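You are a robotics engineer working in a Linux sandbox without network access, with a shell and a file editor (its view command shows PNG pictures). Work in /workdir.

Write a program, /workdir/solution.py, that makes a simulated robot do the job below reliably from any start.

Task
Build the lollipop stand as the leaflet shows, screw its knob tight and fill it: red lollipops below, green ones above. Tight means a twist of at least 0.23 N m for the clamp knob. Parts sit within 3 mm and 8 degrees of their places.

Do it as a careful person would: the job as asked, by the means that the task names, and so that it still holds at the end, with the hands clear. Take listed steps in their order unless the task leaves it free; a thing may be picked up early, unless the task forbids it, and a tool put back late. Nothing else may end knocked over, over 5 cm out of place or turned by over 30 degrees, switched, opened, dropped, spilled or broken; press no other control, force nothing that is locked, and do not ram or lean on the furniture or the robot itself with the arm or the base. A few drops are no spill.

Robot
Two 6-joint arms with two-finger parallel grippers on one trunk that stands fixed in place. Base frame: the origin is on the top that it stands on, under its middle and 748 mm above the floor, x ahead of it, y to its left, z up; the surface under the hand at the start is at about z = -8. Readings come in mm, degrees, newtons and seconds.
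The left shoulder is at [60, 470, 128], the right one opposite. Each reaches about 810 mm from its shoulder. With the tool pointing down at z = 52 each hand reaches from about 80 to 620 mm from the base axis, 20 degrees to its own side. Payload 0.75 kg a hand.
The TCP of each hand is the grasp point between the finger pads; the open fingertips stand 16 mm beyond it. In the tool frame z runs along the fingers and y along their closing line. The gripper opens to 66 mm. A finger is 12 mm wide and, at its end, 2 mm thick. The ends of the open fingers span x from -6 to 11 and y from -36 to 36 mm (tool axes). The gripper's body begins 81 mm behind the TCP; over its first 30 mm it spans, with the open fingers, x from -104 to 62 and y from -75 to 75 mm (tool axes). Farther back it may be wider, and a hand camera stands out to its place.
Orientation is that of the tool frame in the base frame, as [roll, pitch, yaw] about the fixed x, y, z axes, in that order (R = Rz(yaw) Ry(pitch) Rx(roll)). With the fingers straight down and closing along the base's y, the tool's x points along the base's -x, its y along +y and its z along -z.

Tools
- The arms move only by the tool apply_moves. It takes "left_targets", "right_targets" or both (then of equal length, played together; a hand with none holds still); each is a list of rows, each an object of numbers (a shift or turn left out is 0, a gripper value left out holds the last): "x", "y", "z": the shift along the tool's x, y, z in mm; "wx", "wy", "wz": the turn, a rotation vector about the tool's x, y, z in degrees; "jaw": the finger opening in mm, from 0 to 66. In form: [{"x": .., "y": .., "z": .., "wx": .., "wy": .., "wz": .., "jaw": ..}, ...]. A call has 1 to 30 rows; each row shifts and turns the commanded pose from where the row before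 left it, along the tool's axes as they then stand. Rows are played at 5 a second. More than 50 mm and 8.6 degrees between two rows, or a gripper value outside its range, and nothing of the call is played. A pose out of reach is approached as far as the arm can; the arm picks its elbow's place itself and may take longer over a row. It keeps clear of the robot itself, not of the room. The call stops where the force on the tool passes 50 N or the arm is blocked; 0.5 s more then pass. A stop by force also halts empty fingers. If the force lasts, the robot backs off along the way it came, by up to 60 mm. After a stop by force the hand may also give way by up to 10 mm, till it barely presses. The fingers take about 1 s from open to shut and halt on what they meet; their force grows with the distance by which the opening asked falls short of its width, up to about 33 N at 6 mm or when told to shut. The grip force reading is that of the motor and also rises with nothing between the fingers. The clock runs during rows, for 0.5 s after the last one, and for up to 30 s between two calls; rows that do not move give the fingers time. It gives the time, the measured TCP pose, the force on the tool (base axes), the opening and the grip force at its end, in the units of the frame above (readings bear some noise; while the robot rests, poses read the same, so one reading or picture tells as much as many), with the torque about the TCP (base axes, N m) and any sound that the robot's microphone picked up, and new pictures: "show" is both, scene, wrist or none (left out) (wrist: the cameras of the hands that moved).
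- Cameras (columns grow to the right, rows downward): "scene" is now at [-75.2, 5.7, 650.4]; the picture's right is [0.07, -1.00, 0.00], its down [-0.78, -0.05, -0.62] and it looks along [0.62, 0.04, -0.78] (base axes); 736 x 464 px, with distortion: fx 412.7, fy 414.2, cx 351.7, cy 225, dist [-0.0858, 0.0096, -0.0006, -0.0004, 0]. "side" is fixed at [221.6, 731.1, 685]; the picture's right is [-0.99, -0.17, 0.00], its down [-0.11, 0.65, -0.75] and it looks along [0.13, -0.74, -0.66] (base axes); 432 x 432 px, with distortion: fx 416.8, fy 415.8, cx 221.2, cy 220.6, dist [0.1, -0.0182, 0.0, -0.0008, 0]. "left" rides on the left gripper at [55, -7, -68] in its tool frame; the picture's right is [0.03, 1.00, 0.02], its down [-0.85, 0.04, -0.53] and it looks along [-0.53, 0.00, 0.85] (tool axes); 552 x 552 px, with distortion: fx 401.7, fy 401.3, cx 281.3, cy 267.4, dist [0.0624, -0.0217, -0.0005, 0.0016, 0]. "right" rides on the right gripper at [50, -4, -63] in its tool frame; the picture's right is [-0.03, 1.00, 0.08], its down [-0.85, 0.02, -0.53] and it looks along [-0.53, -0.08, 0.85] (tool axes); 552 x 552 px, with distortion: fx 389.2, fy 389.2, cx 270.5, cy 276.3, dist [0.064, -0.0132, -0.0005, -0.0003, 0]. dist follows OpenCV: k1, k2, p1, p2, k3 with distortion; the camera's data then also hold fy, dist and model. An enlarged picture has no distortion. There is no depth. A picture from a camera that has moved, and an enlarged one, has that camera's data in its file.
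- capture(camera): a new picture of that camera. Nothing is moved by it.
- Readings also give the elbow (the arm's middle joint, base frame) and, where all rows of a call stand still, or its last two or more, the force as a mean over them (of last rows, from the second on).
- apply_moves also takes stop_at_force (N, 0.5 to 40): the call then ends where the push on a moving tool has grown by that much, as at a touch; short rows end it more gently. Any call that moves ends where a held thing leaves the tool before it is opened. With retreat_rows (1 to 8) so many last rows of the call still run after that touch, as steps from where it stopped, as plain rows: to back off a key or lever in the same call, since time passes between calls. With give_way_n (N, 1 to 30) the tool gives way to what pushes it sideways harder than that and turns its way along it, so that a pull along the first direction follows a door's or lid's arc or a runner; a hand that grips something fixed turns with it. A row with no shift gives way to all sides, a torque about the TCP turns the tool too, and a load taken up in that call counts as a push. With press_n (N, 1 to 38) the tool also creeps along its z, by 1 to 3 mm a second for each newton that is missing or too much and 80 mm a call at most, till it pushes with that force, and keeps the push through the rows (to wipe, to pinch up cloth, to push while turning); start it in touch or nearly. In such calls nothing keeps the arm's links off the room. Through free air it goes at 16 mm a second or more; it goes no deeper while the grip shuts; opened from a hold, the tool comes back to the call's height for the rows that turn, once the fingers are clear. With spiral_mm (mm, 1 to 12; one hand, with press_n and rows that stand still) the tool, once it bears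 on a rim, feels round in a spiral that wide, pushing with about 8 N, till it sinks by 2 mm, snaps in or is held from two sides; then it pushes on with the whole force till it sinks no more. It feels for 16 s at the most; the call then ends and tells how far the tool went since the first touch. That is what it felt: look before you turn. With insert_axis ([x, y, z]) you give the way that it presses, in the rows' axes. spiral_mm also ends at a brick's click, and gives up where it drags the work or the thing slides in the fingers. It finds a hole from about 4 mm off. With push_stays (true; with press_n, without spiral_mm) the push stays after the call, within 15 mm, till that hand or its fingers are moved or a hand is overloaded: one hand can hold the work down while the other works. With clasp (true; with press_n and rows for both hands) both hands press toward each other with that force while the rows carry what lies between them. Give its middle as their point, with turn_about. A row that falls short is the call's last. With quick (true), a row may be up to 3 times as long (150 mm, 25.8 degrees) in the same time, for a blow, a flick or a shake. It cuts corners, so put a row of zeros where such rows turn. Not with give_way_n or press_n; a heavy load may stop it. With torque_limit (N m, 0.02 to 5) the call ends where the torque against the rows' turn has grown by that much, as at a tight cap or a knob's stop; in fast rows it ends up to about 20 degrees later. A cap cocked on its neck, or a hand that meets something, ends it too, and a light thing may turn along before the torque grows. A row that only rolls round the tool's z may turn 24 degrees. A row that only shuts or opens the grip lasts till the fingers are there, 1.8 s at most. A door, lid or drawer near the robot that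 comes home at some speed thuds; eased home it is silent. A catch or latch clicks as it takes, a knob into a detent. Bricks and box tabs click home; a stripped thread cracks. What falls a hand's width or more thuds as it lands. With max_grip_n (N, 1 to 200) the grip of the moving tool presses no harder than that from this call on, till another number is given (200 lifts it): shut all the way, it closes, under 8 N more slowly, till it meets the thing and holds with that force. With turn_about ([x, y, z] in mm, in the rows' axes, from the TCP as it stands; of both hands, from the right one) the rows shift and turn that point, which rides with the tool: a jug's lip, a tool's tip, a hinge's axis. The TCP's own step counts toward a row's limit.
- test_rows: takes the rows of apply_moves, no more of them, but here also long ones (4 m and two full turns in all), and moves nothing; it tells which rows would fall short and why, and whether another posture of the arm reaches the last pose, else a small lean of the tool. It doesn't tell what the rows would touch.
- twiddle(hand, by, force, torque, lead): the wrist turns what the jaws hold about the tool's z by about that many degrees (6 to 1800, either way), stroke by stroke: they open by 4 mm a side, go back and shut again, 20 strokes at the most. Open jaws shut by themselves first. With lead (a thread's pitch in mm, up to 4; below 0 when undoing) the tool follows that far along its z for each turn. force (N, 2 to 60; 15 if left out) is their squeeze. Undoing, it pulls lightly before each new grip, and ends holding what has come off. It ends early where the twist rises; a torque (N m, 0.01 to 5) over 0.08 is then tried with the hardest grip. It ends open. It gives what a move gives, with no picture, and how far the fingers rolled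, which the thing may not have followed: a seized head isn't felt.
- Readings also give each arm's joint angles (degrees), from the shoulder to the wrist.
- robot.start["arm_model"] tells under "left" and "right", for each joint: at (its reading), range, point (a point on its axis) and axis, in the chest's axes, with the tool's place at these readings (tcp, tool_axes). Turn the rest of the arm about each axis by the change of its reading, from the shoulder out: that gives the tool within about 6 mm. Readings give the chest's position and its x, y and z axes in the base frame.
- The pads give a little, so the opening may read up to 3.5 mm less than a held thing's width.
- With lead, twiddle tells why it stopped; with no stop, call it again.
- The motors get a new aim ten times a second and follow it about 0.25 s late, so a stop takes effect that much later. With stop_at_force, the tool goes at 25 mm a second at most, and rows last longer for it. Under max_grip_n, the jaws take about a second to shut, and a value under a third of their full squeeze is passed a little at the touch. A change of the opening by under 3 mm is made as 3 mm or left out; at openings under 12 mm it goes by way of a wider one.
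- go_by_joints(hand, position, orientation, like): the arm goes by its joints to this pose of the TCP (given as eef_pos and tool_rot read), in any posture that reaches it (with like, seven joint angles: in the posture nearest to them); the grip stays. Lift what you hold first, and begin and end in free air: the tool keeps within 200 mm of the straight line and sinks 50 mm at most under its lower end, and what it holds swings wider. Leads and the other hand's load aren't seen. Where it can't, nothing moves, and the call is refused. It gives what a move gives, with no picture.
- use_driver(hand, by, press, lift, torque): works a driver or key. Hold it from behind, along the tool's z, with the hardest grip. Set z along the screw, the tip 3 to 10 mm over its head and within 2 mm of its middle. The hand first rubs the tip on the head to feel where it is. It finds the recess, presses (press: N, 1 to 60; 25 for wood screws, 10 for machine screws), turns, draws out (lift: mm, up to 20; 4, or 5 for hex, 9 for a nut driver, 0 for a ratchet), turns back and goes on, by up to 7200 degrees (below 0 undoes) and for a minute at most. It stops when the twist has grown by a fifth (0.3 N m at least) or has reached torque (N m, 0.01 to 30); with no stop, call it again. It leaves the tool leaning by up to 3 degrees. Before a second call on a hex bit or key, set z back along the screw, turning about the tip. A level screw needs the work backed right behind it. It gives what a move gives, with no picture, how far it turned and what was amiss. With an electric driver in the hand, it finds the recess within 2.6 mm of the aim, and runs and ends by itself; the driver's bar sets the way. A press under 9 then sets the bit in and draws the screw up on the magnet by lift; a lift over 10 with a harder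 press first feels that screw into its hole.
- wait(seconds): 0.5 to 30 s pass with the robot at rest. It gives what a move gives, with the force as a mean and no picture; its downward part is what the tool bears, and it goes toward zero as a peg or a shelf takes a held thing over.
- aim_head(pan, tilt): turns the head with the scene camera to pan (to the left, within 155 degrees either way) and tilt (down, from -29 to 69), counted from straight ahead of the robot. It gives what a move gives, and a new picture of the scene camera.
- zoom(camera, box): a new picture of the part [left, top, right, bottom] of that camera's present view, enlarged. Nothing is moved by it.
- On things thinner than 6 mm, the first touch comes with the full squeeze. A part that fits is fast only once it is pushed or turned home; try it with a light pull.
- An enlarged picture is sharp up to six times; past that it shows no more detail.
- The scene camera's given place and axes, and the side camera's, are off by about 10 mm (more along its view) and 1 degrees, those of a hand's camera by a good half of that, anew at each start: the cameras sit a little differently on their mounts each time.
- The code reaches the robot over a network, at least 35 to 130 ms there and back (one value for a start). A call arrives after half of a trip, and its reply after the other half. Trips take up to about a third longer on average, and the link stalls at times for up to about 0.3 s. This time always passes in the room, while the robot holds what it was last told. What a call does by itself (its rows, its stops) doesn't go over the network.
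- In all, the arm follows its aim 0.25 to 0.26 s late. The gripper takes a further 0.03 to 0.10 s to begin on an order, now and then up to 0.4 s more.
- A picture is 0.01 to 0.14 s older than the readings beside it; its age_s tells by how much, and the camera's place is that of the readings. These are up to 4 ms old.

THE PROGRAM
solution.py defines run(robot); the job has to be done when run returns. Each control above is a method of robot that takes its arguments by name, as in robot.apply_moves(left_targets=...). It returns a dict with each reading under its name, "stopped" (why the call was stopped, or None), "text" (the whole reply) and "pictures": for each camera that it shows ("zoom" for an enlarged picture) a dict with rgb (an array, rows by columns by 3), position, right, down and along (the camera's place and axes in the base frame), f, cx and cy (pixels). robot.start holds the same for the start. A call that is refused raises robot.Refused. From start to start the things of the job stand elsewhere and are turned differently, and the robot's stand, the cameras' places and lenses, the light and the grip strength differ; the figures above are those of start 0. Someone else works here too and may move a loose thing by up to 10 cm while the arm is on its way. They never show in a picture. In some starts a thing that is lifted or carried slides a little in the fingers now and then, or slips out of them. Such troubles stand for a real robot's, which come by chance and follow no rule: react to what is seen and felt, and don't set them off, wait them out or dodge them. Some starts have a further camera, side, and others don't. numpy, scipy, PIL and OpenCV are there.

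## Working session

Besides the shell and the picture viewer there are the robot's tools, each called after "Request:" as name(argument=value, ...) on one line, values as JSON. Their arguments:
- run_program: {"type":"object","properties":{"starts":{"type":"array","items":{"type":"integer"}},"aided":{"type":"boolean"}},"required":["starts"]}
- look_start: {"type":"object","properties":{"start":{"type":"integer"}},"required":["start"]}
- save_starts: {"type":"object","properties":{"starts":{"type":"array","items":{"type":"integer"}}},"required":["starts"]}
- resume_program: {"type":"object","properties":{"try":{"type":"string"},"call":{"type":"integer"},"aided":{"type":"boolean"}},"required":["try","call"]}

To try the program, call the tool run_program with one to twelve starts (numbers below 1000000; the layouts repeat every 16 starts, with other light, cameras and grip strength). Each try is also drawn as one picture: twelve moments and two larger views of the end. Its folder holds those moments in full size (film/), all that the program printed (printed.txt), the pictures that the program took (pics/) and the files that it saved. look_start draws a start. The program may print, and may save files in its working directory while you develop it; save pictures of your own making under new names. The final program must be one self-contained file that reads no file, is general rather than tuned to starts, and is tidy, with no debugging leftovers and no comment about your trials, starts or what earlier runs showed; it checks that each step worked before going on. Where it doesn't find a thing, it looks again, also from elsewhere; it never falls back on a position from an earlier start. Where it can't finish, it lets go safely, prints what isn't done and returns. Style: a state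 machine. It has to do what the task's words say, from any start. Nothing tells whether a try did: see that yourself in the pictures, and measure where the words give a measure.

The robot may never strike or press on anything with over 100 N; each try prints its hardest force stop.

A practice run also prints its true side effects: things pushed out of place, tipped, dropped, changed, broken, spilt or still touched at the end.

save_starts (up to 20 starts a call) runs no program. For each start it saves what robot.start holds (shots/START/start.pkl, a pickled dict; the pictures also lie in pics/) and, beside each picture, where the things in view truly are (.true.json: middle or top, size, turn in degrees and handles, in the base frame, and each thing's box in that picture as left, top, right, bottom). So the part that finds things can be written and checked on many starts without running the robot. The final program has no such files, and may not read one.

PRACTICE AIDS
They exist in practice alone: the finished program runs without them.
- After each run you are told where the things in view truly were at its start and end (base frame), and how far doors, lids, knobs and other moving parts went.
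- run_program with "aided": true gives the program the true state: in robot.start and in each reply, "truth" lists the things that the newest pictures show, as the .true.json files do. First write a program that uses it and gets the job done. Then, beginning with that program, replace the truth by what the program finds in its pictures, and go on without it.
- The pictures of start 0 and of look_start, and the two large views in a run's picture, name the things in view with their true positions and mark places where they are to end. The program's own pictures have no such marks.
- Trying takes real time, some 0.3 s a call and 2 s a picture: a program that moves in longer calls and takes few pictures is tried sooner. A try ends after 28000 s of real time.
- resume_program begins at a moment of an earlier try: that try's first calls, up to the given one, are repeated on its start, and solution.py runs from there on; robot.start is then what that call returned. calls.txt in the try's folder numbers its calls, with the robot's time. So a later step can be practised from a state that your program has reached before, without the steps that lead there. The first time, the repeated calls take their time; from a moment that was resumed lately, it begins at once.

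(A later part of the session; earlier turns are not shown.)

```bash
cd /workdir/dev/src; cat 30_arm.py 50_rig.py
```

```text
# -------------------------------------------------------------------------------- arms

UPPER_ARM = np.array([59.55, 0, 300])
FOREARM, HAND = 300.0, 199.7
LOWEST = np.array([-120, -95, 20, -170, 14, -170]) * DEG
HIGHEST = np.array([120, 66, 170, 170, 122, 170]) * DEG
PARKED = np.array([0, -25, 90, 0, 100, 0]) * DEG
SAG = np.array([0, 0.145, 0.11, 0.53, 0.16, 1.0]) * DEG     # for each N m of weight
DRAG = np.array([0, 0.085, 0.062, 0.05, 0.06, 0]) * DEG     # by friction, for each N m
PLAY = 0.14 * DEG                                           # by friction, with no weight
FAST, SLOW, GENTLE = 36.0, 9.0, 3.0                         # mm a row


class Arm:
    """One arm.  Its joint angles and poses are the true ones, as far as calibration knows."""

    def __init__(self, robot, side):
        self.robot, self.side = robot, side
        self.shoulder = shift([60, 470 if side == "left" else -470, 127.9])
        self.signs = np.array([-1, 1, 1, -1, 1, -1]) if side == "left" else np.ones(6)
        self.error = np.zeros(6)        # true joint angles less those read
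        self.trim = np.zeros(6)         # what the motors have lately fallen short by
        self.command = None             # the pose the motors aim at, where that is known
        self.load = self.hold = None    # the body in the fingers, and its pose in the tool frame
        self.note(robot.start)
        self.lens = Picture(robot.start["pictures"][side])
        self.camera = inv(self.tool) @ self.lens.pose

    def note(self, reply):
        pose = shift(reply[self.side + "_eef_pos"])
        pose[:3, :3] = Rotation.from_euler("xyz", reply[self.side + "_tool_rot"], True).as_matrix()
        self.read = np.delete(reply[self.side + "_joint angles"], 2) * self.signs * DEG
        finer = self.solve(pose)
        if finer is not None and abs(finer - self.read).max() < DEG:
            self.read = finer
        self.opening = reply[self.side + "_grip_width"]
        self.reply = reply

    @property
    def joints(self):
        return self.read + self.error

    @property
    def tool(self):
        return self.tool_at(self.joints)

    def frames(self, joints):
        """The pose of the link behind each joint."""
        frames, pose = [], self.shoulder
        steps = (0, 0, UPPER_ARM, FOREARM * Z, 0, 0)
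        for step, axis, value in zip(steps, (Z, Y, Y, Z, Y, Z), joints):
            link = turn(axis * value)
            link[:3, 3] = step
            pose = pose @ link
            frames.append(pose)
        return frames

    def tool_at(self, joints):
        return self.frames(joints)[5] @ shift(HAND * Z)

    def solve(self, pose):
        pose = inv(self.shoulder) @ pose
        wrist = pose[:3, 3] - HAND * pose[:3, 2]
        upper, crook = norm(UPPER_ARM), math.atan2(UPPER_ARM[0], UPPER_ARM[2])
        cosine = (wrist @ wrist - upper ** 2 - FOREARM ** 2) / (2 * upper * FOREARM)
        if abs(cosine) > 1:
            return None
        waist, bend = math.atan2(wrist[1], wrist[0]), math.acos(cosine)
        lean = (math.atan2(math.hypot(wrist[0], wrist[1]), wrist[2])
                - math.atan2(FOREARM * math.sin(bend), upper + FOREARM * cosine))
        rest = turn(-Y * (lean + bend)) @ turn(-Z * waist) @ pose
        return np.array([waist, lean - crook, bend + crook, math.atan2(rest[1, 2], rest[0, 2]),
                         math.atan2(math.hypot(rest[0, 2], rest[1, 2]), rest[2, 2]),
                         math.atan2(rest[2, 1], -rest[2, 0])])

    def leeway(self, joints):
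        """How far the nearest joint limit is."""
        return min((joints - self.error - LOWEST).min(), (HIGHEST - joints + self.error).min())

    def reach(self, pose, leeway=0.0):
        """The joint angles for a tool pose, or None."""
        joints = self.solve(pose)
        return None if joints is None or self.leeway(joints) < leeway else joints

    def bodies(self, joints=None, opening=None):
        """The hand, its fingers and camera, the forearm and the upper arm."""
        frames = self.frames(self.joints if joints is None else joints)
        tool = frames[5] @ shift(HAND * Z)
        half = Y * (self.opening if opening is None else opening) / 2
        return [Body("left finger", tool @ shift(half)), Body("right finger", tool @ shift(-half)),
                Body("hand", tool), Body("camera", tool @ self.camera),
                Body("forearm", frames[2]), Body("upper arm", frames[1])]

    def carried(self, joints=None):
        """The load as a list of bodies."""
        tool = self.tool if joints is None else self.tool_at(joints)
        return [self.load.at(tool @ self.hold)] if self.load else []

    def weight(self, joints):
        """The torque of the arm's own weight at each joint, in N m."""
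        frames = self.frames(joints)
        masses = ((1, 0.79, (22, 0, 207)), (2, 0.32, (0, 0, 106)), (3, 0.41, (0, 0, -49)),
                  (4, 0.115, (0, 0, 47)), (5, 0.84, (-17, 0, 102)))
        torques = []
        for joint, (frame, axis) in enumerate(zip(frames, (2, 1, 1, 2, 1, 2))):
            lever = sum(mass * (put(frames[link], np.array(middle)) - frame[:3, 3])
                        for link, mass, middle in masses if link >= joint)
            torques.append(9.81e-3 * (frame[1, axis] * lever[0] - frame[0, axis] * lever[1]))
        return np.array(torques)

    def play(self, rows, **options):
        """Plays rows.  After a stop it is no longer known where the motors aim."""
        for first in range(0, len(rows), 30):
            targets = {self.side + "_targets": rows[first:first + 30]}
            self.note(self.robot.apply_moves(**targets, **options))
            if self.reply["stopped"]:
                self.command = None
                raise Setback(f"the {self.side} arm stopped: {self.reply['stopped']}")

    def anchor(self):
        """In free air: makes the motors aim at a known pose, where the arm is."""
        pose = self.tool_at(self.read)
        turns = Rotation.from_matrix(pose[:3, :3]).as_euler("xyz", True)
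        self.note(self.robot.go_by_joints(
            hand=self.side, position=pose[:3, 3].tolist(), orientation=turns.tolist(),
            like=np.insert(self.read * self.signs / DEG, 2, 0).tolist()))
        self.command, self.trim = pose, np.zeros(6)

    def follow(self, path, speed, **options):
        """Goes through the joint angles, leading each joint by its sag and its friction."""
        dense = np.vstack([np.linspace(a, b, math.ceil(abs(b - a).max() / (3 * DEG)), False)
                           for a, b in zip(path, path[1:])] + [path[-1]])
        poses = [self.tool_at(joints) for joints in dense]
        lengths = [max(norm(b[:3, 3] - a[:3, 3]), 230 * norm(b[:3, :3] - a[:3, :3]), 250 * swing)
                   for a, b, swing in zip(poses, poses[1:], abs(np.diff(dense, axis=0)).max(1))]
        lengths = np.cumsum([0] + lengths)
        count = math.ceil(lengths[-1] / speed) + 2
        strides = np.cumsum([min(k + 1, count - k, 3) for k in range(count)])
        stations = np.array([np.interp(strides / strides[-1] * lengths[-1], lengths, column)
                             for column in dense.T]).T
        ways = np.clip(np.diff(stations, axis=0, prepend=dense[:1]) / (0.01 * DEG), -1, 1)
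        known = self.command is not None
        aim = self.command if known else self.tool_at(self.aim(self.joints, 0))
        rows = []
        for joints, way in zip(stations, ways):
            goal = self.tool_at(self.aim(joints, way))
            rows += rows_between(aim, goal)
            aim = goal
        self.play(rows + [{"x": 0}], **options)
        self.command = aim if known else None

    def aim(self, joints, way):
        """What the motors must aim at for the joints to get there, each going its way."""
        weight = self.weight(joints)
        return joints - self.error + self.trim - SAG * weight + (PLAY + DRAG * abs(weight)) * way

    def line(self, start, goal, leeway=-3 * DEG):
        """Joint angles along the straight way between two tool poses, or None."""
        step = np.r_[goal[:3, 3] - start[:3, 3], turn_of(goal @ inv(start))]
        count = math.ceil(max(norm(step[:3]) / 8, norm(step[3:]) / (4 * DEG), 1))
        path = [self.reach(nudged(start, step * k / count), leeway) for k in range(count + 1)]
        if any(joints is None for joints in path) or abs(np.diff(path, axis=0)).max() > 25 * DEG:
            return None
        return path

    def slide(self, goal, speed=SLOW, **options):
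        """Goes straight to a tool pose."""
        path = self.line(self.tool, goal)
        if path is None:
            raise Setback(f"the {self.side} arm cannot go straight there")
        self.follow(path, speed, **options)
        return path[-1]

    def settle(self, goal, speed=SLOW):
        """Goes straight to a tool pose in free air, and learns what it falls short by."""
        wanted = self.slide(goal, speed)
        self.trim = np.clip(self.trim + 0.7 * (wanted - self.joints), -1.5 * DEG, 1.5 * DEG)

    def arrive(self, goal, back, tolerance):
        """Comes to a tool pose from the way back, and again till it meets it."""
        self.settle(shift(10 * back) @ goal)
        for again in (True, True, True, False):
            self.settle(goal, GENTLE)
            miss = self.tool[:3, 3] - goal[:3, 3]
            trace("  arrive", miss, turn_of(self.tool @ inv(goal)) / DEG)  # DEV
            if norm(miss - 0.5 * (miss @ back) * back) < tolerance or not again:
                return
            self.slide(shift(8 * back) @ goal)

    def grip(self, opening, **options):
        self.play([{"jaw": float(np.clip(opening, 0, 66))}], **options)

    def holds(self, width):
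        return width - 5 < self.opening < width + 2.5

    def press(self, force, turns, **options):
        """Rolls by those degrees, row by row, while it presses.  Tells whether it got through."""
        self.command = None
        rows = {self.side + "_targets": [{"wz": degrees} for degrees in turns]}
        self.note(self.robot.apply_moves(**rows, press_n=force, **options))
        return not self.reply["stopped"]

    @property
    def twist(self):
        """The torque against a roll to the right, with the wrist's own friction, in N m."""
        return -self.tool_at(self.read)[:3, 2] @ self.reply[self.side + "_ft_torque"]


def rows_between(start, goal):
    """The fewest rows that lead from one commanded pose to the next."""
    step = np.r_[goal[:3, 3] - start[:3, 3], turn_of(goal @ inv(start))]
    count = math.ceil(max(norm(step[:3]) / 48, norm(step[3:]) / (8.4 * DEG), 1))
    poses = [nudged(start, step * k / count) for k in range(count + 1)]
    moves = [inv(a) @ b for a, b in zip(poses, poses[1:])]
    return [dict(zip(("x", "y", "z", "wx", "wy", "wz"),
                     np.r_[move[:3, 3], turn_of(move) / DEG].tolist())) for move in moves]


# ------------------------------------------------------------------- the robot as a whole

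BERTH = 10.0    # kept free, beyond the margins, on the way through the air


class Rig:
    """Both arms and the cameras, and the bodies that the arms must keep clear of."""

    def __init__(self, robot):
        self.robot = robot
        self.arms = [Arm(robot, "left"), Arm(robot, "right")]
        self.table = Body("table", shift(-6 * Z))
        self.room = [self.table, Body("room", np.eye(4))]
        self.room += [Body("mount", arm.shoulder) for arm in self.arms]
        self.things = []
        self.head = Picture(robot.aim_head(pan=0, tilt=60)["pictures"]["scene"])

    @property
    def level(self):
        """The height of the table's top."""
        return self.table.place[2]

    def other(self, arm):
        return self.arms[arm is self.arms[0]]

    def nearest(self, place):
        return min(self.arms, key=lambda arm: norm(arm.shoulder[:3, 3] - place))

    def obstacles(self, arm, more=()):
        other = self.other(arm)
        return Crowd([*self.room, *self.things, *other.bodies(), *other.carried(), *more])

    def clearance(self, arm, joints, obstacles, enough=BERTH):
        """The free room round the arm and its load, toward the room and its own upper arm."""
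        *moving, forearm, upper_arm = arm.bodies(joints)
        hand = Crowd(moving + arm.carried(joints))
        enough = hand.gap(Crowd([upper_arm]), hand.gap(obstacles, enough))
        return Crowd([forearm]).gap(obstacles, enough)

    def route(self, arm, goal):
        """Joint angles that lead the arm to the goal clear of everything, or None."""
        obstacles, start = self.obstacles(arm), arm.joints
        ends = [(end, self.clearance(arm, end, obstacles) - 1) for end in (start, goal)]
        if ends[1][1] < -2:
            return None

        def free(a, b):
            stations = np.linspace(a, b, math.ceil(norm(b - a) / (2 * DEG)) + 2)
            for joints in RANDOM.permutation(stations):
                wanted = min(BERTH, *(room + 0.4 * norm(joints - end) / DEG for end, room in ends))
                if self.clearance(arm, joints, obstacles) < wanted:
                    return False
            return True

        def raised(joints, noise):
            """Joint angles with the hand higher and drawn in toward the shoulder."""
            via = joints + RANDOM.normal(size=6) * noise
            via[1:3] += RANDOM.uniform(0.1, 1) * (PARKED - joints)[1:3] * RANDOM.uniform(0.5, 1, 2)
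            via[1] -= RANDOM.uniform(0, 15) * DEG
            return np.clip(via, LOWEST + arm.error, HIGHEST + arm.error)

        if free(start, goal):
            return [start, goal]
        for noise in np.linspace(0, 30 * DEG, 80):
            first, second = raised(start, noise), raised(goal, noise)
            if free(start, first) and free(second, goal):
                if free(first, goal):
                    return [start, first, goal]
                if free(start, second):
                    return [start, second, goal]
                if free(first, second):
                    return [start, first, second, goal]
        return None

    def travel(self, arm, goal):
        if abs(goal - arm.joints).max() < 0.7 * DEG:
            return
        if arm.command is None:
            arm.anchor()
        path = self.route(arm, goal)
        if path is None:
            raise Setback(f"no free way for the {arm.side} arm")
        arm.trim = np.zeros(6)
        for leg in zip(path, path[1:]):
            arm.follow(leg, FAST)

    def withdraw(self, arm):
        """Draws a hand out into free air: a load straight up, empty fingers backward."""
        way, obstacles = Z if arm.load else -arm.tool[:3, 2], self.obstacles(arm)
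        goal, widest = None, self.clearance(arm, arm.joints, obstacles)
        for length in range(10, 170, 10):
            pose = shift(length * way) @ arm.tool
            joints = arm.reach(pose, -2 * DEG)
            if joints is None or widest >= BERTH:
                break
            room = self.clearance(arm, joints, obstacles)
            if room > widest:
                goal, widest = pose, room
            elif room < min(widest - 1, 1):
                break
        if goal is not None:
            arm.slide(goal)

    def park(self):
        for arm in sorted(self.arms, key=lambda arm: -arm.tool[2, 3]):
            self.travel(arm, PARKED)

    def developed(self, data, arm):
        """A picture just taken by a hand's camera or, with no arm, by the head's."""
        screens = arm.bodies()[:2] if arm else []
        screens += [body for other in self.arms if other is not arm for body in other.bodies()]
        return Picture(data, arm.tool @ arm.camera if arm else self.head.pose, screens, arm)

    def picture(self, arm=None):
        name = arm.side if arm else "scene"
        return self.developed(self.robot.capture(camera=name)["pictures"][name], arm)

    def close_up(self, place, radius, arm=None):
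        """A new, enlarged picture of a ball round the place."""
        lens = arm.lens if arm else self.head
        ways = unit(np.array(list(itertools.product((-1, 0, 1), repeat=3))))
        pixels = lens.pixels(place + radius * ways, arm.tool @ arm.camera if arm else None)
        low = np.clip(pixels.min(0), 0, lens.size - 40).astype(int)
        high = np.clip(pixels.max(0) + 1, low + 40, lens.size).astype(int)
        reply = self.robot.zoom(camera=arm.side if arm else "scene", box=low.tolist() + high.tolist())
        return self.developed(reply["pictures"]["zoom"], arm)

    def viewpoint(self, arm, points, ranges, slopes, eyes=(), more=(), subject=None, count=25):
        """Free joint angles from which the arm's camera sees the points well, with a rating.

        The view should cross those from the other eyes, and keep clear of more bodies."""
        obstacles = self.obstacles(arm, more)
        things = [thing for thing in self.things if thing.kind != "headroom" and thing is not subject]
        screens = Crowd([*things, *self.other(arm).bodies(), *more])
        middle, options = points.mean(0), []
        for _ in range(60 * count):
            slope, heading = RANDOM.uniform(*slopes) * DEG, RANDOM.uniform(0, 2 * math.pi)
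            sight = put(turn(Z * heading) @ turn(Y * slope), X)
            eye = middle - RANDOM.uniform(*ranges) * sight
            camera = pointing(eye, sight) @ turn(Z * RANDOM.uniform(0, 2 * math.pi))
            camera = camera @ turn(-X * RANDOM.uniform(0, 18) * DEG)
            joints = arm.reach(camera @ inv(arm.camera), 3 * DEG)
            if joints is None or self.clearance(arm, joints, obstacles, 2 * BERTH) < 2 * BERTH:
                continue
            seen = arm.lens.covers(points, 25, camera) & ~screens.hides(eye, points)
            seen &= ~Crowd(arm.bodies(joints)[:2]).hides(eye, points, 2)
            effort = 0.04 * abs(joints - arm.joints).max()
            crossing = min([0.8] + [norm(np.cross(sight, unit(middle - other))) for other in eyes])
            options.append((seen.mean() - (0.8 - crossing) - effort, joints))
            if len(options) == count:
                break
        return max(options, key=lambda option: option[0], default=(-math.inf, None))
```

```bash
cd /workdir/dev/src; cat 40_pictures.py 45_fit.py 60_calibration.py
```

```text
# ---------------------------------------------------------------------------- pictures

# hue and its tolerance in degrees, least and most saturation
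COLOURS = {"red": (-2, 22, 0.5, 1), "green": (120, 45, 0.42, 1), "blue": (215, 30, 0.45, 1),
           "yellow": (48, 15, 0.6, 1), "wood": (31, 18, 0.2, 0.7), "white": (0, 180, 0, 0.35),
           "metal": (0, 180, 0, 0.6)}


def is_colour(rgb, colour):
    """Which pixels of an image have the colour."""
    hue, tolerance, least, most = COLOURS[colour]
    hsv = cv2.cvtColor(rgb.astype(np.float32) + 3, cv2.COLOR_RGB2HSV)
    return ((abs((hsv[..., 0] - hue + 180) % 360 - 180) <= tolerance)
            & (hsv[..., 1] >= least) & (hsv[..., 1] <= most))


class Picture:
    """An image with its camera's lens and pose."""

    def __init__(self, data, pose=None, screens=(), arm=None):
        self.rgb = cv2.GaussianBlur(np.ascontiguousarray(data["rgb"]), (0, 0), 0.7)
        self.size = np.array(self.rgb.shape[1::-1])
        self.focal = np.array([data["f"], data.get("fy", data["f"])])
        self.centre = np.array([data["cx"], data["cy"]]) - 0.5
        self.bend = np.array(data.get("dist", np.zeros(5)), float)
        self.screens = Crowd(screens)   # the robot's bodies as they stood in the view
        if pose is None:
            pose = shift(data["position"])
            axes = np.array([data["right"], data["down"], data["along"]]).T
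            pose[:3, :3] = Rotation.from_matrix(axes).as_matrix()
        self.pose, self.arm = pose, arm

    @property
    def eye(self):
        return self.pose[:3, 3]

    def distorted(self, flat):
        x, y = flat[..., :1], flat[..., 1:]
        k1, k2, p1, p2, k3 = self.bend
        r = np.minimum(x * x + y * y, 3)
        return (flat * (1 + r * (k1 + r * (k2 + r * k3)) + 2 * (p1 * y + p2 * x))
                + r * np.array([p2, p1]))

    def pixels(self, points, pose=None):
        local = put(inv(self.pose if pose is None else pose), points)
        flat = np.clip(local[..., :2] / np.maximum(local[..., 2:], 1e-3), -4, 4)
        return self.distorted(flat) * self.focal + self.centre

    def bearings(self, pixels):
        """Unit vectors through the pixels, in the camera's axes."""
        bent = (np.asarray(pixels, float) - self.centre) / self.focal
        flat = bent.copy()
        for _ in range(12):
            flat += bent - self.distorted(flat)
        return unit(np.concatenate([flat, np.ones_like(flat[..., :1])], -1))

    def on_level(self, bearings, height):
        """Where the bearings meet the level plane at that height."""
        rays = bearings @ self.pose[:3, :3].T
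        return self.eye + rays * (height - self.eye[2]) / np.minimum(rays[..., 2:], -1e-3)

    def covers(self, points, border=2, pose=None):
        pixels = self.pixels(points, pose)
        return ((pixels >= border) & (pixels <= self.size - 1 - border)).all(-1)

    def shows(self, points, around):
        """Which of the points are in the picture, hidden neither by the robot nor by the crowd."""
        return (self.covers(points) & ~self.screens.hides(self.eye, points, 2)
                & ~around.hides(self.eye, points))

    def colours(self, points):
        """The colours that show at a two-dimensional array of points."""
        return cv2.remap(self.rgb, self.pixels(points).astype(np.float32), None, cv2.INTER_LINEAR,
                         borderMode=cv2.BORDER_REPLICATE).astype(np.float32)


def find_heads(picture, colour, height, tolerance=0.25):
    """Bearings of the round patches that are as large as a lollipop's head at that height."""
    mask = is_colour(picture.rgb, colour).astype(np.uint8)
    found = []
    for contour in cv2.findContours(mask, cv2.RETR_EXTERNAL, cv2.CHAIN_APPROX_NONE)[0]:
        pixels = contour[:, 0]
        rim = picture.bearings(pixels[((pixels > 0) & (pixels < picture.size - 1)).all(1)])
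        while len(rim) >= 14:
            circle = best_circle(picture, rim, height, tolerance)
            if circle is None:
                break
            middle, on_it = circle
            inside = picture.pixels(unit(rim[on_it] * 3 + middle), np.eye(4)).round().astype(int)
            inside = np.clip(inside, 0, picture.size - 1)
            if mask[inside[:, 1], inside[:, 0]].mean() > 0.7:
                found.append(middle)
            rim = rim[~on_it]
    return found


def best_circle(picture, rim, height, tolerance):
    """The middle of the head-sized circle that most of the rim's bearings lie on, and which do."""
    pixel = rim[:, 2].mean() ** 1.5 / picture.focal[0]
    wanted = HEAD / norm(picture.on_level(unit(rim.mean(0)), height) - picture.eye)
    stride = min(len(rim) / 3, 1.6 * wanted / pixel)
    picks = RANDOM.uniform(0, len(rim), 150) + stride * RANDOM.uniform(0.6, 1.2, (3, 150)).cumsum(0)
    a, b, c = rim[picks.astype(int) % len(rim)]
    middles = unit(np.cross(b - a, c - a))
    middles *= np.sign(middles[:, 2:])
    radii = angle(middles, a)
    slack = max(0.7 * pixel, 0.06 * wanted)
    votes = abs(np.arccos(np.clip(middles @ rim.T, -1, 1)) - radii[:, None]) < slack
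    votes[abs((radii + pixel / 2) / wanted - 1) > tolerance] = False
    on_it = votes[votes.sum(1).argmax()]
    for _ in range(3):
        if on_it.sum() < 12:
            return None
        middle = unit(np.linalg.lstsq(rim[on_it], np.ones(on_it.sum()), rcond=None)[0])
        radius = angle(rim[on_it], middle).mean()
        on_it = abs(angle(rim, middle) - radius) < 1.4 * slack
    fits = abs((radius + pixel / 2) / wanted - 1) < tolerance
    return (middle, on_it) if fits and on_it.sum() * pixel > 2.7 * radius else None


# -------------------------------------------------------------- fitting bodies to pictures

Edges = namedtuple("Edges", "points normals offsets worth pixel")


def edges_near(body, picture, reach, around):
    """For each visible point of the body's outline, the picture's best edges within reach."""
    solids = [solid for solid in body.solids if solid.colour]
    outlines = [solid.outline(body.inward(picture.eye)) for solid in solids]
    points, normals, outer = (np.concatenate(column) for column in zip(*outlines))
    colours = np.repeat([solid.colour for solid in solids], [len(part[0]) for part in outlines])
    points, normals = body.outward(points), normals @ body.pose[:3, :3].T
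    keep = picture.shows(points, around) & ~Crowd([body]).hides(picture.eye, points)
    if keep.sum() < 10:
        return None
    points, normals, outer, colours = points[keep], normals[keep], outer[keep], colours[keep]
    pixel = max(norm(points.mean(0) - picture.eye) / picture.focal[0], 0.25)
    count = math.ceil(2 * reach / pixel) + 5
    offsets = np.arange(-count, count + 1) * pixel / 2
    rgb = picture.colours(points[:, None] + offsets[:, None] * normals[:, None])
    change = np.log(rgb[:, 4:] + 15) - np.log(rgb[:, :-4] + 15)
    strength = norm(change, axis=2)
    peaks = (strength[:, 3:-3] > strength[:, 2:-4]) & (strength[:, 3:-3] >= strength[:, 4:-2])
    worth = peaks * (1 - np.exp(-(strength[:, 3:-3] / 0.16) ** 1.5))
    for colour in set(colours):
        rows = colours == colour
        if colour in ("hole", "black"):
            fitting = (change[rows, 3:-3].sum(2) > 0) | ~outer[rows, None]
        else:
            fitting = is_colour(rgb[rows, :-10], colour)
        worth[rows] *= np.where(fitting, 1, 0.2)
    best = np.argsort(-worth, axis=1)[:, :5]
    return Edges(points, normals, offsets[best + 5], np.take_along_axis(worth, best, 1),
                 np.full(len(points), pixel))


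def fit(body, pictures, around, slide, swing, grow=0.0):
    """The body moved to where its outline lies on the pictures' edges, and the share that does.

    slide and swing are the expected errors along and about the base's axes, in mm and degrees;
    grow is that of the scale.  The crowd around may hide parts of the body."""
    spread = np.r_[slide * np.ones(3), swing * np.ones(3) * DEG, grow]
    size = max(norm(solid.corners, axis=1).max() for solid in body.solids) * body.scale
    gone, share = np.zeros(7), 0.0
    for part in (1, 0.25):
        reach = min(2.2 * part * (spread[:3].max() + spread[3:].max() * size) + 1, 60)
        found = [edges_near(body, picture, reach, around) for picture in pictures]
        if not any(found):
            return body, 0.0
        points, normals, offsets, worth, pixel = map(np.concatenate, zip(*filter(None, found)))
        levers = points - body.place
        slopes = np.c_[normals, np.cross(levers, normals), (levers * normals).sum(1)]
        sharp = (0.45 + 0.6 * pixel)[:, None]

        def support(steps, blur):
            misses = offsets - (steps @ slopes.T)[..., None]
            return worth / (1 + (misses / (sharp + blur * reach / 6)) ** 2) ** 2

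        def score(steps, blur):
            unlikely = (((steps + gone) / (spread + 1e-9)) ** 2).sum(-1)
            return support(steps, blur).max(-1).mean(-1) - 0.002 * unlikely

        step = best_step(score, spread, 6, 150) if part == 1 else np.zeros(7)
        for _ in range(6):
            weights = support(step, 0) / sharp ** 2 / 4
            scaled = slopes * spread
            stiffness = scaled.T @ (scaled * weights.sum(1, keepdims=True)) + np.eye(7)
            pull = scaled.T @ (weights * offsets).sum(1) - gone / (spread + 1e-9)
            step = spread * np.linalg.solve(stiffness, pull)
        share = support(step, 0).max(-1).mean()
        gone = gone + step
        body = body.at(nudged(body.pose, step), 1 + step[6])
    return body, share


def best_fit(bodies, *arguments):
    return max((fit(body, *arguments) for body in bodies), key=lambda result: result[1])


def centred(pictures, body, around, slide, swing=0):
    """Those pictures that show the body, each with its camera shifted to see it just there."""
    kept = []
    for picture in pictures:
        found, share = fit(body, [picture], around, slide, swing)
        trace("  centred", found.place - body.place, share) if VERBOSE else 0  # DEV
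        if share > 0.33:
            kept.append(copy.copy(picture))
            kept[-1].pose = shift(body.place - found.place) @ picture.pose
    return kept


def stick_support(lollipop, picture, ways, around):
    """For each way from the head, how much the picture looks like a wrapper and a stick there."""
    stations = np.r_[16, 19, np.linspace(25, STICK - 2, 10), STICK + 4] * lollipop.scale
    points = lollipop.place + ways[:, None] * stations[:, None]
    across = unit(np.cross(ways, lollipop.place - picture.eye))[:, None]
    middle, left, right = (picture.colours(points + side * across) for side in (0, -3.6, 3.6))
    contrast = np.log((middle + 15) / (left + 15)) * np.log((middle + 15) / (right + 15))
    support = np.tanh(np.sqrt(np.maximum(contrast.sum(2), 0)) / 0.2) * is_colour(middle, "white")
    support[:, :2] = is_colour(middle[:, :2], lollipop.kind)
    head = Crowd([Body(lollipop.kind + " head", lollipop.pose, lollipop.scale)])
    points = points.reshape(-1, 3)
    seen = picture.shows(points, around) & ~head.hides(picture.eye, 2 * points - picture.eye, 1)
    return ((support - 0.3) * seen.reshape(support.shape)) @ np.r_[1.5, 1.5, [1] * 10, -1]


def fit_lollipop(guesses, pictures, around, slide, ways):
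    """A lollipop's pose from guesses at its head and the ways in which its stick may point."""
    kind, scale = guesses[0].kind, guesses[0].scale
    heads = [Body(kind + " head", guess.pose, scale) for guess in guesses]
    lollipop = Body(kind, best_fit(heads, pictures, around, slide, 0)[0].pose, scale)
    ways = ways(lollipop.place)
    support = sum(stick_support(lollipop, picture, ways, around) for picture in pictures)
    trials = []
    for _ in range(3):
        way = ways[support.argmax()]
        trials.append(lollipop.at(pointing(lollipop.place, -way)))
        support[angle(ways, way) < 8 * DEG] = -math.inf
    lollipop, share = best_fit(trials, pictures, around, np.minimum(slide, 0.7), 2)
    return lollipop.at(pointing(lollipop.place, lollipop.axis)), share


@functools.cache
def all_ways(count=6000):
    """Unit vectors spread evenly over the sphere."""
    heights, turns = np.linspace(-1, 1, count), np.arange(count) * math.pi * (3 - math.sqrt(5))
    return np.c_[np.sqrt(1 - heights ** 2)[:, None] * np.c_[np.cos(turns), np.sin(turns)], heights]


# ------------------------------------------------------------------------- calibration

Sighting = namedtuple("Sighting", "shot colour bearing")


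class Calibration:
    """Finds the errors of the joints and of the cameras' places, and the table's height.

    The lollipops' heads are the landmarks.  The unknowns are, for each arm, its joints' errors,
    its camera's pose and its shoulder's pose (2 x 18), then the head camera's pose (6), the
    landmarks' common height (1), and each landmark's place (3)."""

    def __init__(self, rig):
        self.rig, self.colours, self.marks = rig, [], []
        self.shots, self.sightings, self.album = [(None, None)], [], []

    def find_marks(self):
        rig, height = self.rig, self.rig.level + HEAD
        picture = rig.picture()
        for colour in ("red", "green"):
            for rough in find_heads(picture, colour, height, 0.3):
                place = picture.on_level(rough, height)
                near = [bearing for bearing in find_heads(rig.close_up(place, 60), colour, height)
                        if angle(bearing, rough) < 0.5 * DEG]
                if near and all(norm(place - mark) > HEAD for mark in self.marks):
                    self.sightings.append(Sighting(0, colour, near[0]))
                    self.colours.append(colour)
                    self.marks.append(picture.on_level(near[0], height))
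        if len(self.marks) < 3:
            raise Setback("too few lollipops in sight to calibrate on")

    def tour(self, arm, count=14):
        """Takes pictures of the landmarks from well above the table."""
        marks, stops = np.array(self.marks), []
        for mark in itertools.islice(itertools.cycle(marks), 6 * count):
            group = marks[np.argsort(norm(marks - mark, axis=1))[:3]]
            rating, joints = self.rig.viewpoint(arm, group, (280, 460), (35, 88), count=3)
            if rating > 0.4 and len(stops) < count:
                stops.append(joints)
            if len(stops) == count:
                break
        while stops:
            nearest = np.argmin([abs(joints - arm.joints).max() for joints in stops])
            self.rig.travel(arm, stops.pop(nearest))
            picture = self.rig.picture(arm)
            self.album.append(picture)
            self.sightings += [Sighting(len(self.shots), colour, bearing)
                               for colour in ("red", "green")
                               for bearing in find_heads(picture, colour, marks[0, 2], 0.3)]
            self.shots.append((arm, arm.read))
        self.rig.travel(arm, PARKED)

    def misses(self, unknowns):
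        """For each sighting and each landmark, the angle between them along the picture's axes."""
        cameras = [nudged(self.rig.head.pose, unknowns[36:42])]
        for arm, read in self.shots[1:]:
            joints, camera, shoulder = unknowns[:36].reshape(2, 3, 6)[self.rig.arms.index(arm)]
            cameras.append(nudged(arm.shoulder, shoulder) @ inv(arm.shoulder)
                           @ arm.tool_at(read + joints) @ nudged(arm.camera, camera))
        marks = self.marks + unknowns[43:].reshape(-1, 3) + unknowns[42] * Z
        bearings = np.array([unit(put(inv(camera), marks)) for camera in cameras])
        shots, _, seen = map(np.array, zip(*self.sightings))
        return (bearings[shots] - seen[:, None])[..., :2]

    def slopes(self, unknowns, spread):
        misses = self.misses(unknowns)
        return misses, np.stack([(self.misses(unknowns + step) - misses) * 1000
                                 for step in np.diag(spread / 1000)], -1)

    def solve(self):
        of_arm = np.repeat([3 * DEG, 3 * DEG, 5, 0.5 * DEG, 4, 0.3 * DEG], 3)
        spread = np.r_[of_arm, of_arm, [10] * 3, [DEG] * 3, 6, [20, 20, 4] * len(self.marks)]
        unlike = np.array([[seen.colour != colour for colour in self.colours]
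                           for seen in self.sightings])
        owners = [np.array([self.shots[seen.shot][0] is arm for seen in self.sightings])
                  for arm in self.rig.arms]
        misses, slopes = self.slopes(0 * spread, spread)
        best, fewest = None, math.inf
        for _ in range(4):
            unknowns = 0 * spread
            for own, joints in zip(owners, (slice(0, 6), slice(18, 24))):
                unknowns[joints] = spread[joints] * rough_errors(
                    misses[own], slopes[own][..., joints], unlike[own])
            unknowns, errors = self.refine(unknowns, spread.copy(), unlike)
            strays = max((errors[own] > 0.3 * DEG).mean() if own.sum() > 15 else 1
                         for own in owners)
            if strays < fewest:
                best, fewest = unknowns, strays
            trace("calibration", len(self.marks), [o.sum() for o in owners], strays, np.median(errors) / DEG)  # DEV
            if strays < 0.25:
                break
        if fewest > 0.5:
            raise Setback("the hands' pictures do not agree with the head's")
        for arm, (joints, camera, shoulder) in zip(self.rig.arms, best[:36].reshape(2, 3, 6)):
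            arm.error = joints
            arm.camera, arm.shoulder = nudged(arm.camera, camera), nudged(arm.shoulder, shoulder)
            trace(arm.side, joints / DEG, camera[:3], camera[3:] / DEG, shoulder[:3])  # DEV
        self.rig.head.pose = nudged(self.rig.head.pose, best[36:42])
        self.rig.table.pose = shift((self.rig.level + best[42]) * Z)
        trace("head", best[36:39], best[39:42] / DEG, "level", self.rig.level, best[45::3])  # DEV

    def refine(self, unknowns, spread, unlike):
        """Gauss-Newton with each sighting tied to its nearest landmark, ever more strictly."""
        every = np.arange(len(self.sightings))
        trust = np.array([3 if seen.shot == 0 else 1 for seen in self.sightings])
        for number, tolerance in enumerate(np.r_[np.geomspace(2, 0.15, 9), [0.12] * 4] * DEG):
            if number == 9:
                # Heads at the commonest height lie on the table, the others on something.
                heights = unknowns[45::3] + unknowns[42]
                crowding = np.exp(-(heights[:, None] - heights) ** 2 / 8).sum(1) - heights / 100
                unknowns[42] = heights[crowding.argmax()]
                unknowns[45::3] = heights - unknowns[42]
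                spread[45::3] = np.where(abs(unknowns[45::3]) < 3, 0.4, 15)
            misses, slopes = self.slopes(unknowns, spread)
            nearest = (norm(misses, axis=2) + unlike).argmin(1)
            misses, slopes = misses[every, nearest], slopes[every, nearest]
            errors = norm(misses, axis=1)
            weights = trust / (1 + (errors / (2 * tolerance)) ** 2) / (0.6 * tolerance)
            system = (slopes * weights[:, None, None]).reshape(-1, len(spread))
            pull = system.T @ (misses * weights[:, None]).ravel() + unknowns / spread
            stiffness = system.T @ system + np.eye(len(spread))
            unknowns = unknowns - spread * np.linalg.solve(stiffness, pull)
        return unknowns, errors


def rough_errors(misses, slopes, unlike):
    """The joint errors, in units of their spread, that bring most sightings near a landmark."""
    def score(steps, blur):
        errors = norm(misses[..., None] + slopes @ steps.T, axis=2) + unlike[..., None]
        return np.exp(-(errors.min(1) / ((2 + 2 * blur) * DEG)) ** 2).sum(0)
    return best_step(score, np.ones(6), count=600)
```

```bash
cd /workdir/dev/src; cat 70_survey.py
```

```text
# ---------------------------------------------------------------- what lies on the table

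LOLLIPOPS = ("red", "green")

# How a thing shows from above: the colour, half length and radius of its patch, and the height
# on its axis of the patch's middle.  Then the share of its outline that must fit, and the ways
# it can rest: how far it is tipped, and which headings to try, in degrees.
Look = namedtuple("Look", "kind colour length radius middle enough rests")
LOOKS = [
    Look("large tier", "yellow", 0, 75, 4, 0.35, {0: range(0, 90, 10), 180: [0, 30, 60]}),
    Look("foot", "red", 0, 61, 9, 0.3, {0: [0, 30, 60]}),
    Look("small tier", "blue", 0, 45, 5, 0.35, {0: range(0, 90, 15), 180: [0, 30, 60]}),
    Look("holder", "wood", 82, 22, 7, 0.3, {0: [0], 90: [0, 180]}),
    Look("sleeve", "dark", 0, 7.5, SLEEVE, 0.5, {0: [0]}),
    Look("knob", "dark", 0, 17, 13, 0.48, {0: [0], 180: [0], 90: range(0, 360, 30)}),
    Look("sleeve", "odd", 7, 14, SLEEVE / 2, 0.5, {90: range(60, 121, 20)}),
]
CELL = 2.5
GRID = np.stack(np.meshgrid(np.arange(-60, 740, CELL), np.arange(-640, 640, CELL), [0]), -1)[:, :, 0]


def colour_map(picture, colour, height, known):
    """Where the colour shows on a level plane, leaving out what the known bodies cover."""
    rgb = picture.colours(GRID + height * Z) + 5
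    covered = np.zeros(picture.size[::-1], np.uint8)
    for corners in known.corners + picture.screens.corners:
        if put(inv(picture.pose), corners)[:, 2].min() > 5:
            outline = cv2.convexHull(picture.pixels(corners).round().astype(np.int32))
            cv2.fillConvexPoly(covered, outline, 1)
    covered = cv2.remap(covered, picture.pixels(GRID + height * Z).astype(np.float32), None,
                        cv2.INTER_NEAREST, borderValue=1)
    free = cv2.dilate(covered, np.ones((3, 3))) == 0
    if colour in ("red", "yellow", "blue"):
        return is_colour(rgb, colour) & free
    plain = is_colour(rgb, "metal") & free
    if not plain.any():
        return plain
    balanced = 128 * rgb / np.median(rgb[plain], axis=0)
    if colour == "wood":
        return is_colour(balanced, "wood") & free
    smooth = np.where(plain[..., None], np.minimum(balanced, 255), 128).astype(np.uint8)
    contrast = np.log(balanced / (cv2.medianBlur(smooth, 27) + 1))
    if colour == "dark":
        return np.clip(-contrast.mean(2) / 0.7, -0.3, 1) * plain
    return np.minimum(norm(contrast, axis=2) / 0.3, 1) * plain


def patches(shown, look, count):
    """The poses on the grid at which the map looks most like the thing's patch."""
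    half = math.ceil((look.length + 1.6 * look.radius) / CELL)
    x, y = np.meshgrid(*[np.arange(-half, half + 1) * CELL] * 2)
    headings = np.arange(0, 180, 6 if look.length else 180) * DEG
    matches = []
    for heading in headings:
        c, s = math.cos(heading), math.sin(heading)
        out = np.hypot(np.maximum(abs(c * x + s * y) - look.length, 0), c * y - s * x) / look.radius
        inside, ring = out < 1, (out > 1.15) & (out < 1.6)
        kernel = inside / inside.sum() - ring / ring.sum()
        matches.append(cv2.filter2D(shown.astype(np.float32), -1, kernel))
    best, which = np.max(matches, 0), np.argmax(matches, 0)
    for _ in range(count):
        cell = np.unravel_index(best.argmax(), best.shape)
        if best[cell] < 0.15:
            return
        trace("patch", look.colour, GRID[cell], best[cell]) if VERBOSE else 0  # DEV
        yield shift(GRID[cell]) @ turn(Z * headings[which[cell]])
        best[norm(GRID - GRID[cell], axis=2) < look.length + 1.5 * look.radius] = 0


def resting(body, level):
    """The body lowered or raised till it rests on the table."""
    return body.at(shift(Z * (level - Crowd([body]).low[:, 2].min())) @ body.pose)


def guesses_at(look, patch, picture, level, scale):
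    """The ways in which a thing could rest so as to make that patch in the picture."""
    bearing = picture.bearings(picture.pixels(patch[:3, 3] + (level + look.middle) * Z))
    for tip, headings in look.rests.items():
        for heading in headings:
            pose = patch @ turn(Z * heading * DEG) @ turn(X * tip * DEG)
            body = resting(Body(look.kind, pose, scale), level)
            middle = body.outward(look.middle * Z)
            yield body.at(shift(picture.on_level(bearing, middle[2]) - middle) @ body.pose)


def extent(body):
    """The middle and the radius of a ball round the body."""
    corners = np.vstack(Crowd([body]).corners)
    middle = (corners.min(0) + corners.max(0)) / 2
    return middle, norm(corners - middle, axis=1).max()


def landmarks(body, count=16):
    """A few points on the upper side of the body, to be kept in view."""
    eye = body.place + 900 * Z + X
    points = np.vstack([solid.outline(body.inward(eye))[0] for solid in body.solids])
    return body.outward(points[np.linspace(0, len(points) - 1, count).astype(int)]) + 2 * Z


class Survey:
    """Keeps rig.things true to what the cameras see.  Those in stand are built in."""

    def __init__(self, rig):
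        self.rig, self.stand, self.scale = rig, [], None
        self.before = None      # the head's picture at the last survey
        self.phantoms = []      # finds that a closer look did not bear out

    def loose(self, *kinds):
        return [thing for thing in self.rig.things if thing.kind in kinds and thing not in self.stand]

    def built(self, kind):
        return [thing for thing in self.stand if thing.kind == kind]

    def around(self, *but):
        return Crowd([thing for thing in self.rig.things if thing not in but])

    def burdens(self, thing):
        """The lollipops that lie or lean on the thing."""
        rising = Crowd([thing.at(shift(6 * Z) @ thing.pose)], 40 * Z)
        return [other for other in self.loose(*LOLLIPOPS)
                if other is not thing and rising.gap(Crowd([other]), 1) < 0.01]

    def beneath(self, tier):
        """The things that the tier would cover once it is on the foot."""
        cover = Crowd([tier.at(self.stand[0].pose)], POST * Z)
        return [other for other in self.loose(*STACK, *LOLLIPOPS)
                if other is not tier and cover.gap(Crowd([other]), 15) < 15]

    def forget(self, thing):
        for group in (self.rig.things, self.stand):
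            if thing in group:
                group.remove(thing)

    def find_leaflet(self, album):
        """Finds the leaflet's card in the head's picture, then each of its ends in the hands'."""
        picture, nothing = self.rig.picture(), Crowd([])
        poses = [shift([x, y, self.rig.level]) @ turn(Z * heading * DEG) for x in range(440, 700, 40)
                 for y in range(-300, 301, 60) for heading in (-15, 0, 15)]
        fits = sorted((fit(Body("leaflet", pose), [picture], nothing, (15, 20, 0), 5 * Z, 0.03)
                       for pose in poses), key=lambda result: -result[1])
        pictures = [picture]
        for end in (-210, 210):
            edge = fits[0][0].outward([(0.36 * z, end, z) for z in (0, 30, 60, 90, 120)])
            pictures += sorted(album, key=lambda seen: -seen.shows(edge, nothing).sum())[:3]
        card, _ = best_fit([card for card, _ in fits[:8]], pictures, nothing, (5, 8, 0), Z, 0.02)
        for end in (-1, 1, -1):
            cards = [Body("leaflet", card.pose @ shift(Y * end * more / 2), card.scale + more / 420)
                     for more in range(-56, 57, 8)]
            card, share = best_fit(cards, pictures, nothing, (1, 1.5, 0), 0.3 * Z, 0.005)
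        trace("leaflet", card.place, card.scale, share)  # DEV
        card.scale *= 1.04
        self.rig.things.append(card)

    def find(self, look, picture, level):
        """The best fit of a thing that rests at that level, or None."""
        rig, around = self.rig, self.around()
        known = Crowd(rig.things + rig.room[1:])
        shown = colour_map(picture, look.colour, level + look.middle, known)
        grow, best = 0 if self.scale else 0.05, (None, look.enough)
        for patch in patches(shown, look, 4):
            if self.is_phantom(look.kind, patch[:3, 3]):
                continue
            middle = patch[:3, 3] + (level + look.middle) * Z
            close = [rig.close_up(middle, look.length + look.radius + 45, picture.arm)]
            guesses = guesses_at(look, patch, picture, level, self.scale or 1)
            body, _ = best_fit(guesses, close, around, (4, 4, 0), 5 * Z, grow)
            result = fit(body, close, around, (1, 1, 0.5), 2 * Z, grow / 5)
            trace("find", look.kind, result[0].place, result[0].axis, result[0].scale, result[1])  # DEV
            best = max(best, result, key=lambda result: result[1])
            if best[1] > look.enough + 0.12:
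                break
        return best[0]

    def add_parts(self, picture, looks):
        for look in looks:
            known = sum(thing.kind == look.kind for thing in self.rig.things)
            for _ in range(known, 2 if look.kind == "holder" else 1):
                if body := self.find(look, picture, self.rig.level):
                    self.scale = body.scale
                    self.rig.things.append(body)

    def add_lollipops(self, picture):
        rig = self.rig
        height = rig.level + HEAD * self.scale
        for colour in LOLLIPOPS:
            for bearing in find_heads(picture, colour, height + 10, 0.3):
                heads = [thing.place for thing in rig.things if thing.kind == colour]
                if any(norm(np.cross(put(inv(picture.pose), head), bearing)) < HEAD for head in heads):
                    continue
                places = picture.on_level(bearing, height + np.arange(0, 50, 4)[:, None])
                places = places[~self.around().hides(picture.eye, places + 6 * Z)]
                if not len(places) or self.is_phantom(colour, places[0]):
                    continue
                guess = Body(colour, shift(places[0]), self.scale)
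                body, share = fit_lollipop([guess], [rig.close_up(guess.place, 80, picture.arm)],
                                           self.around(), (2, 2, 0.5), self.stick_ways)
                trace("find", colour, body.place, body.axis, share)  # DEV
                if share > 0.33:
                    rig.things.append(body)

    def stick_ways(self, head):
        """The ways in which a stick can point from the head without going into the table."""
        ways = all_ways()
        return ways[head[2] + ways[:, 2] * STICK * self.scale > self.rig.level - 1]

    def add_all(self, picture):
        """Adds what the picture shows and is not yet known, the plainest things first."""
        self.add_parts(picture, [look for look in LOOKS if look.colour in COLOURS])
        if self.scale:
            self.add_lollipops(picture)
            self.add_parts(picture, [look for look in LOOKS if look.colour not in COLOURS])

    def update(self):
        """With the arms parked: drops the things that have moved, and finds what is missing."""
        picture = self.rig.picture()
        for thing in self.loose(*(look.kind for look in LOOKS), *LOLLIPOPS):
            if self.before and has_moved(thing, self.before, picture):
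                self.forget(thing)
        self.before = picture
        if self.stand:
            self.follow_stand(picture)
        for lollipop in self.built("red") + self.built("green"):
            points = lollipop.place + 6 * all_ways(40)
            if (picture.shows(points, self.around(lollipop)).all()
                    and not is_colour(picture.colours(points[None]), lollipop.kind).any()):
                self.forget(lollipop)
        self.add_all(picture)

    def search(self, kind):
        """Looks round the stand and all over the table with the hands' cameras, till one shows."""
        rig = self.rig
        targets = [(foot.outward(55 * way), (20, 35))
                   for foot in self.stand[:1] for way in (X, Y, -X, -Y)]
        targets += [(np.array([x, y, rig.level]), (45, 88))
                    for y in (330, 110, -110, -330) for x in (480, 310, 130)]
        for place, slopes in targets:
            arm = rig.nearest(place)
            rig.travel(rig.other(arm), PARKED)
            points = place + 15 * Z + all_ways(20) * (1, 1, 0) * slopes[0]
            _, joints = rig.viewpoint(arm, points, (280, 420), slopes)
            if joints is not None:
                rig.travel(arm, joints)
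                self.add_all(rig.picture(arm))
            if self.loose(kind):
                return True
        self.phantoms = []
        return False

    def follow_stand(self, picture):
        """Finds the stand again, wherever it has been pushed or turned."""
        rig, foot = self.rig, self.stand[0]
        if self.fit_stand([rig.close_up(foot.outward(70 * Z), 120)], [foot.pose]):
            return
        marker = (self.built("large tier") or [foot])[0]
        look = next(look for look in LOOKS if look.kind == marker.kind)
        shown = colour_map(picture, look.colour, marker.place[2] + look.middle, Crowd([]))
        for patch in patches(shown, look, 2):
            pose = shift(rig.level * Z) @ patch
            poses = [pose @ turn(Z * heading * DEG) for heading in range(0, 360, 15)]
            if self.fit_stand([rig.close_up(put(pose, 70 * Z), 140)], poses, 8):
                return
        raise Setback("the stand is not to be seen upright")

    def frame(self, *hidden_by):
        """The foot and the tiers on it as one body, and the crowd of all that may hide it."""
        parts = [part for part in self.stand if part.kind in ("foot", *SOCKETS)]
        return joined(parts), Crowd([*hidden_by, *(set(self.rig.things) - set(parts))])

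    def fit_stand(self, pictures, poses, slide=3, hidden_by=()):
        """Moves the stand's model to its best fit near those poses, if there is a good one."""
        frame, around = self.frame(*hidden_by)
        found, share = best_fit([frame.at(pose) for pose in poses], pictures, around,
                                (slide, slide, 0), 3 * Z)
        trace("stand", found.place - frame.place, turn_of(found.pose @ inv(frame.pose))[2] / DEG, share)  # DEV
        if share < 0.35:
            return False
        for part in self.stand:
            part.pose = found.pose @ inv(frame.pose) @ part.pose
        for colour, kind in BEARERS.items():
            for tier in self.built(kind):
                found, _ = fit(tier, pictures, self.around(tier), 0, 3 * Z)
                for part in (*self.built(colour), tier):
                    part.pose = found.pose @ inv(tier.pose) @ part.pose
        return True

    def on_stand(self, pictures, thing):
        """The pictures centred on the stand, whose heading they then correct."""
        pictures = centred(pictures, *self.frame(thing), 2, 2 * Z)
        if not self.fit_stand(pictures, [self.stand[0].pose], 0.2, [thing]):
            raise Setback("the stand is no longer where it was")
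        return pictures

    def views(self, arm, thing, points, pictures, ball, slopes, more=()):
        """The pictures, with more from the arm's camera till two views cross at the points."""
        around, middle = self.around(thing), points.mean(0)
        for _ in range(2):
            eyes = [seen.eye for seen in pictures if seen.shows(points, around).mean() > 0.55]
            if any(math.sin(angle(a - middle, b - middle)) > 0.6
                   for a, b in itertools.combinations(eyes, 2)):
                break
            rating, joints = self.rig.viewpoint(arm, points, (170, 300), slopes, eyes, more, thing)
            trace("view", arm.side, len(eyes), rating)  # DEV
            if rating < 0.5:
                _, joints = self.rig.viewpoint(arm, points, (170, 480), (10, 85), eyes, more, thing, 60)
            if joints is None:
                raise Setback(f"the {arm.side} hand finds no place to look from")
            self.rig.travel(arm, joints)
            pictures = pictures + [self.rig.close_up(*ball, arm)]
        return pictures

    def refit(self, thing, pictures):
        """The thing fitted anew, and the share that fits.  A stick may have swung far."""
        around = self.around(thing)
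        swing = 0 if thing.kind == "knob" else 2.5      # black on black, its tilt does not show
        near = fit(thing, pictures, around, 2.5, swing)
        if thing.kind in LOLLIPOPS:
            ways = all_ways()[angle(all_ways(), -thing.axis) < 60 * DEG]
            far = fit_lollipop([thing], pictures, around, 3, lambda head: ways)
        else:
            far = fit(thing, pictures, around, 5, 3 * swing)
        trace("  refit", near[1], far[1])  # DEV
        found, share = far if far[1] > near[1] + 0.04 else near
        if thing.kind not in SOCKETS:
            found.pose = shift(found.place - thing.place) @ swung(thing.pose, found.axis)
        return found, share

    def inspect(self, thing):
        """Looks at a loose thing from two sides.  Tells whether it is what it seemed to be."""
        rig, around = self.rig, self.around(thing)
        arm = rig.nearest(thing.place)
        rig.travel(rig.other(arm), PARKED)
        middle, radius = extent(thing)
        ball = middle, radius + 35
        pictures = self.views(arm, thing, landmarks(thing), [rig.close_up(*ball)], ball, (35, 85))
        if thing.kind in LOLLIPOPS:
            sight = unit(pictures[0].eye - thing.place)
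            heights = rig.level + HEAD * self.scale + np.arange(0, 50, 6) - thing.place[2]
            guesses = [thing.at(shift(sight * height / sight[2]) @ thing.pose)
                       for height in (0, *heights)]
            found, _ = fit_lollipop(guesses, pictures, around, 2, self.stick_ways)
        else:
            found, _ = fit(thing, pictures, around, (2, 2, 0), 3 * Z)
        pictures = centred(pictures, found, around, 1)
        headings = range(0, 90, 10) if thing.kind == "foot" else [0]
        guesses = [found.at(found.pose @ turn(Z * heading * DEG)) for heading in headings]
        found, share = best_fit(guesses, pictures, around, (0.3, 0.3, 0),
                                1 if thing.kind in LOLLIPOPS else 3 * Z)
        trace("inspect", thing.kind, found.place, found.place - thing.place, found.axis, angle(found.axis, thing.axis) / DEG, turn_of(found.pose)[2] / DEG, share)  # DEV
        show("inspect", pictures, [found])  # DEV
        if share < 0.35 or not any(picture.arm for picture in pictures):
            self.forget(thing)
            self.phantoms.append(thing)
            return False
        thing.pose = found.pose
        return True

    def is_phantom(self, kind, place):
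        return any(kind == other.kind and norm((place - other.place)[:2]) < 15 for other in self.phantoms)


def has_moved(thing, before, now):
    """Whether two pictures from one place differ along the thing's outline."""
    points = thing.outward(np.vstack([solid.outline(thing.inward(now.eye))[0] for solid in thing.solids]))
    change = np.log((now.colours(points[None]) + 15) / (before.colours(points[None]) + 15))
    lighting = np.median(np.log((now.rgb[::8, ::8] + 15.0) / (before.rgb[::8, ::8] + 15.0)), axis=(0, 1))
    return (norm(change - lighting, axis=2) > 0.3).mean() > 0.1
```

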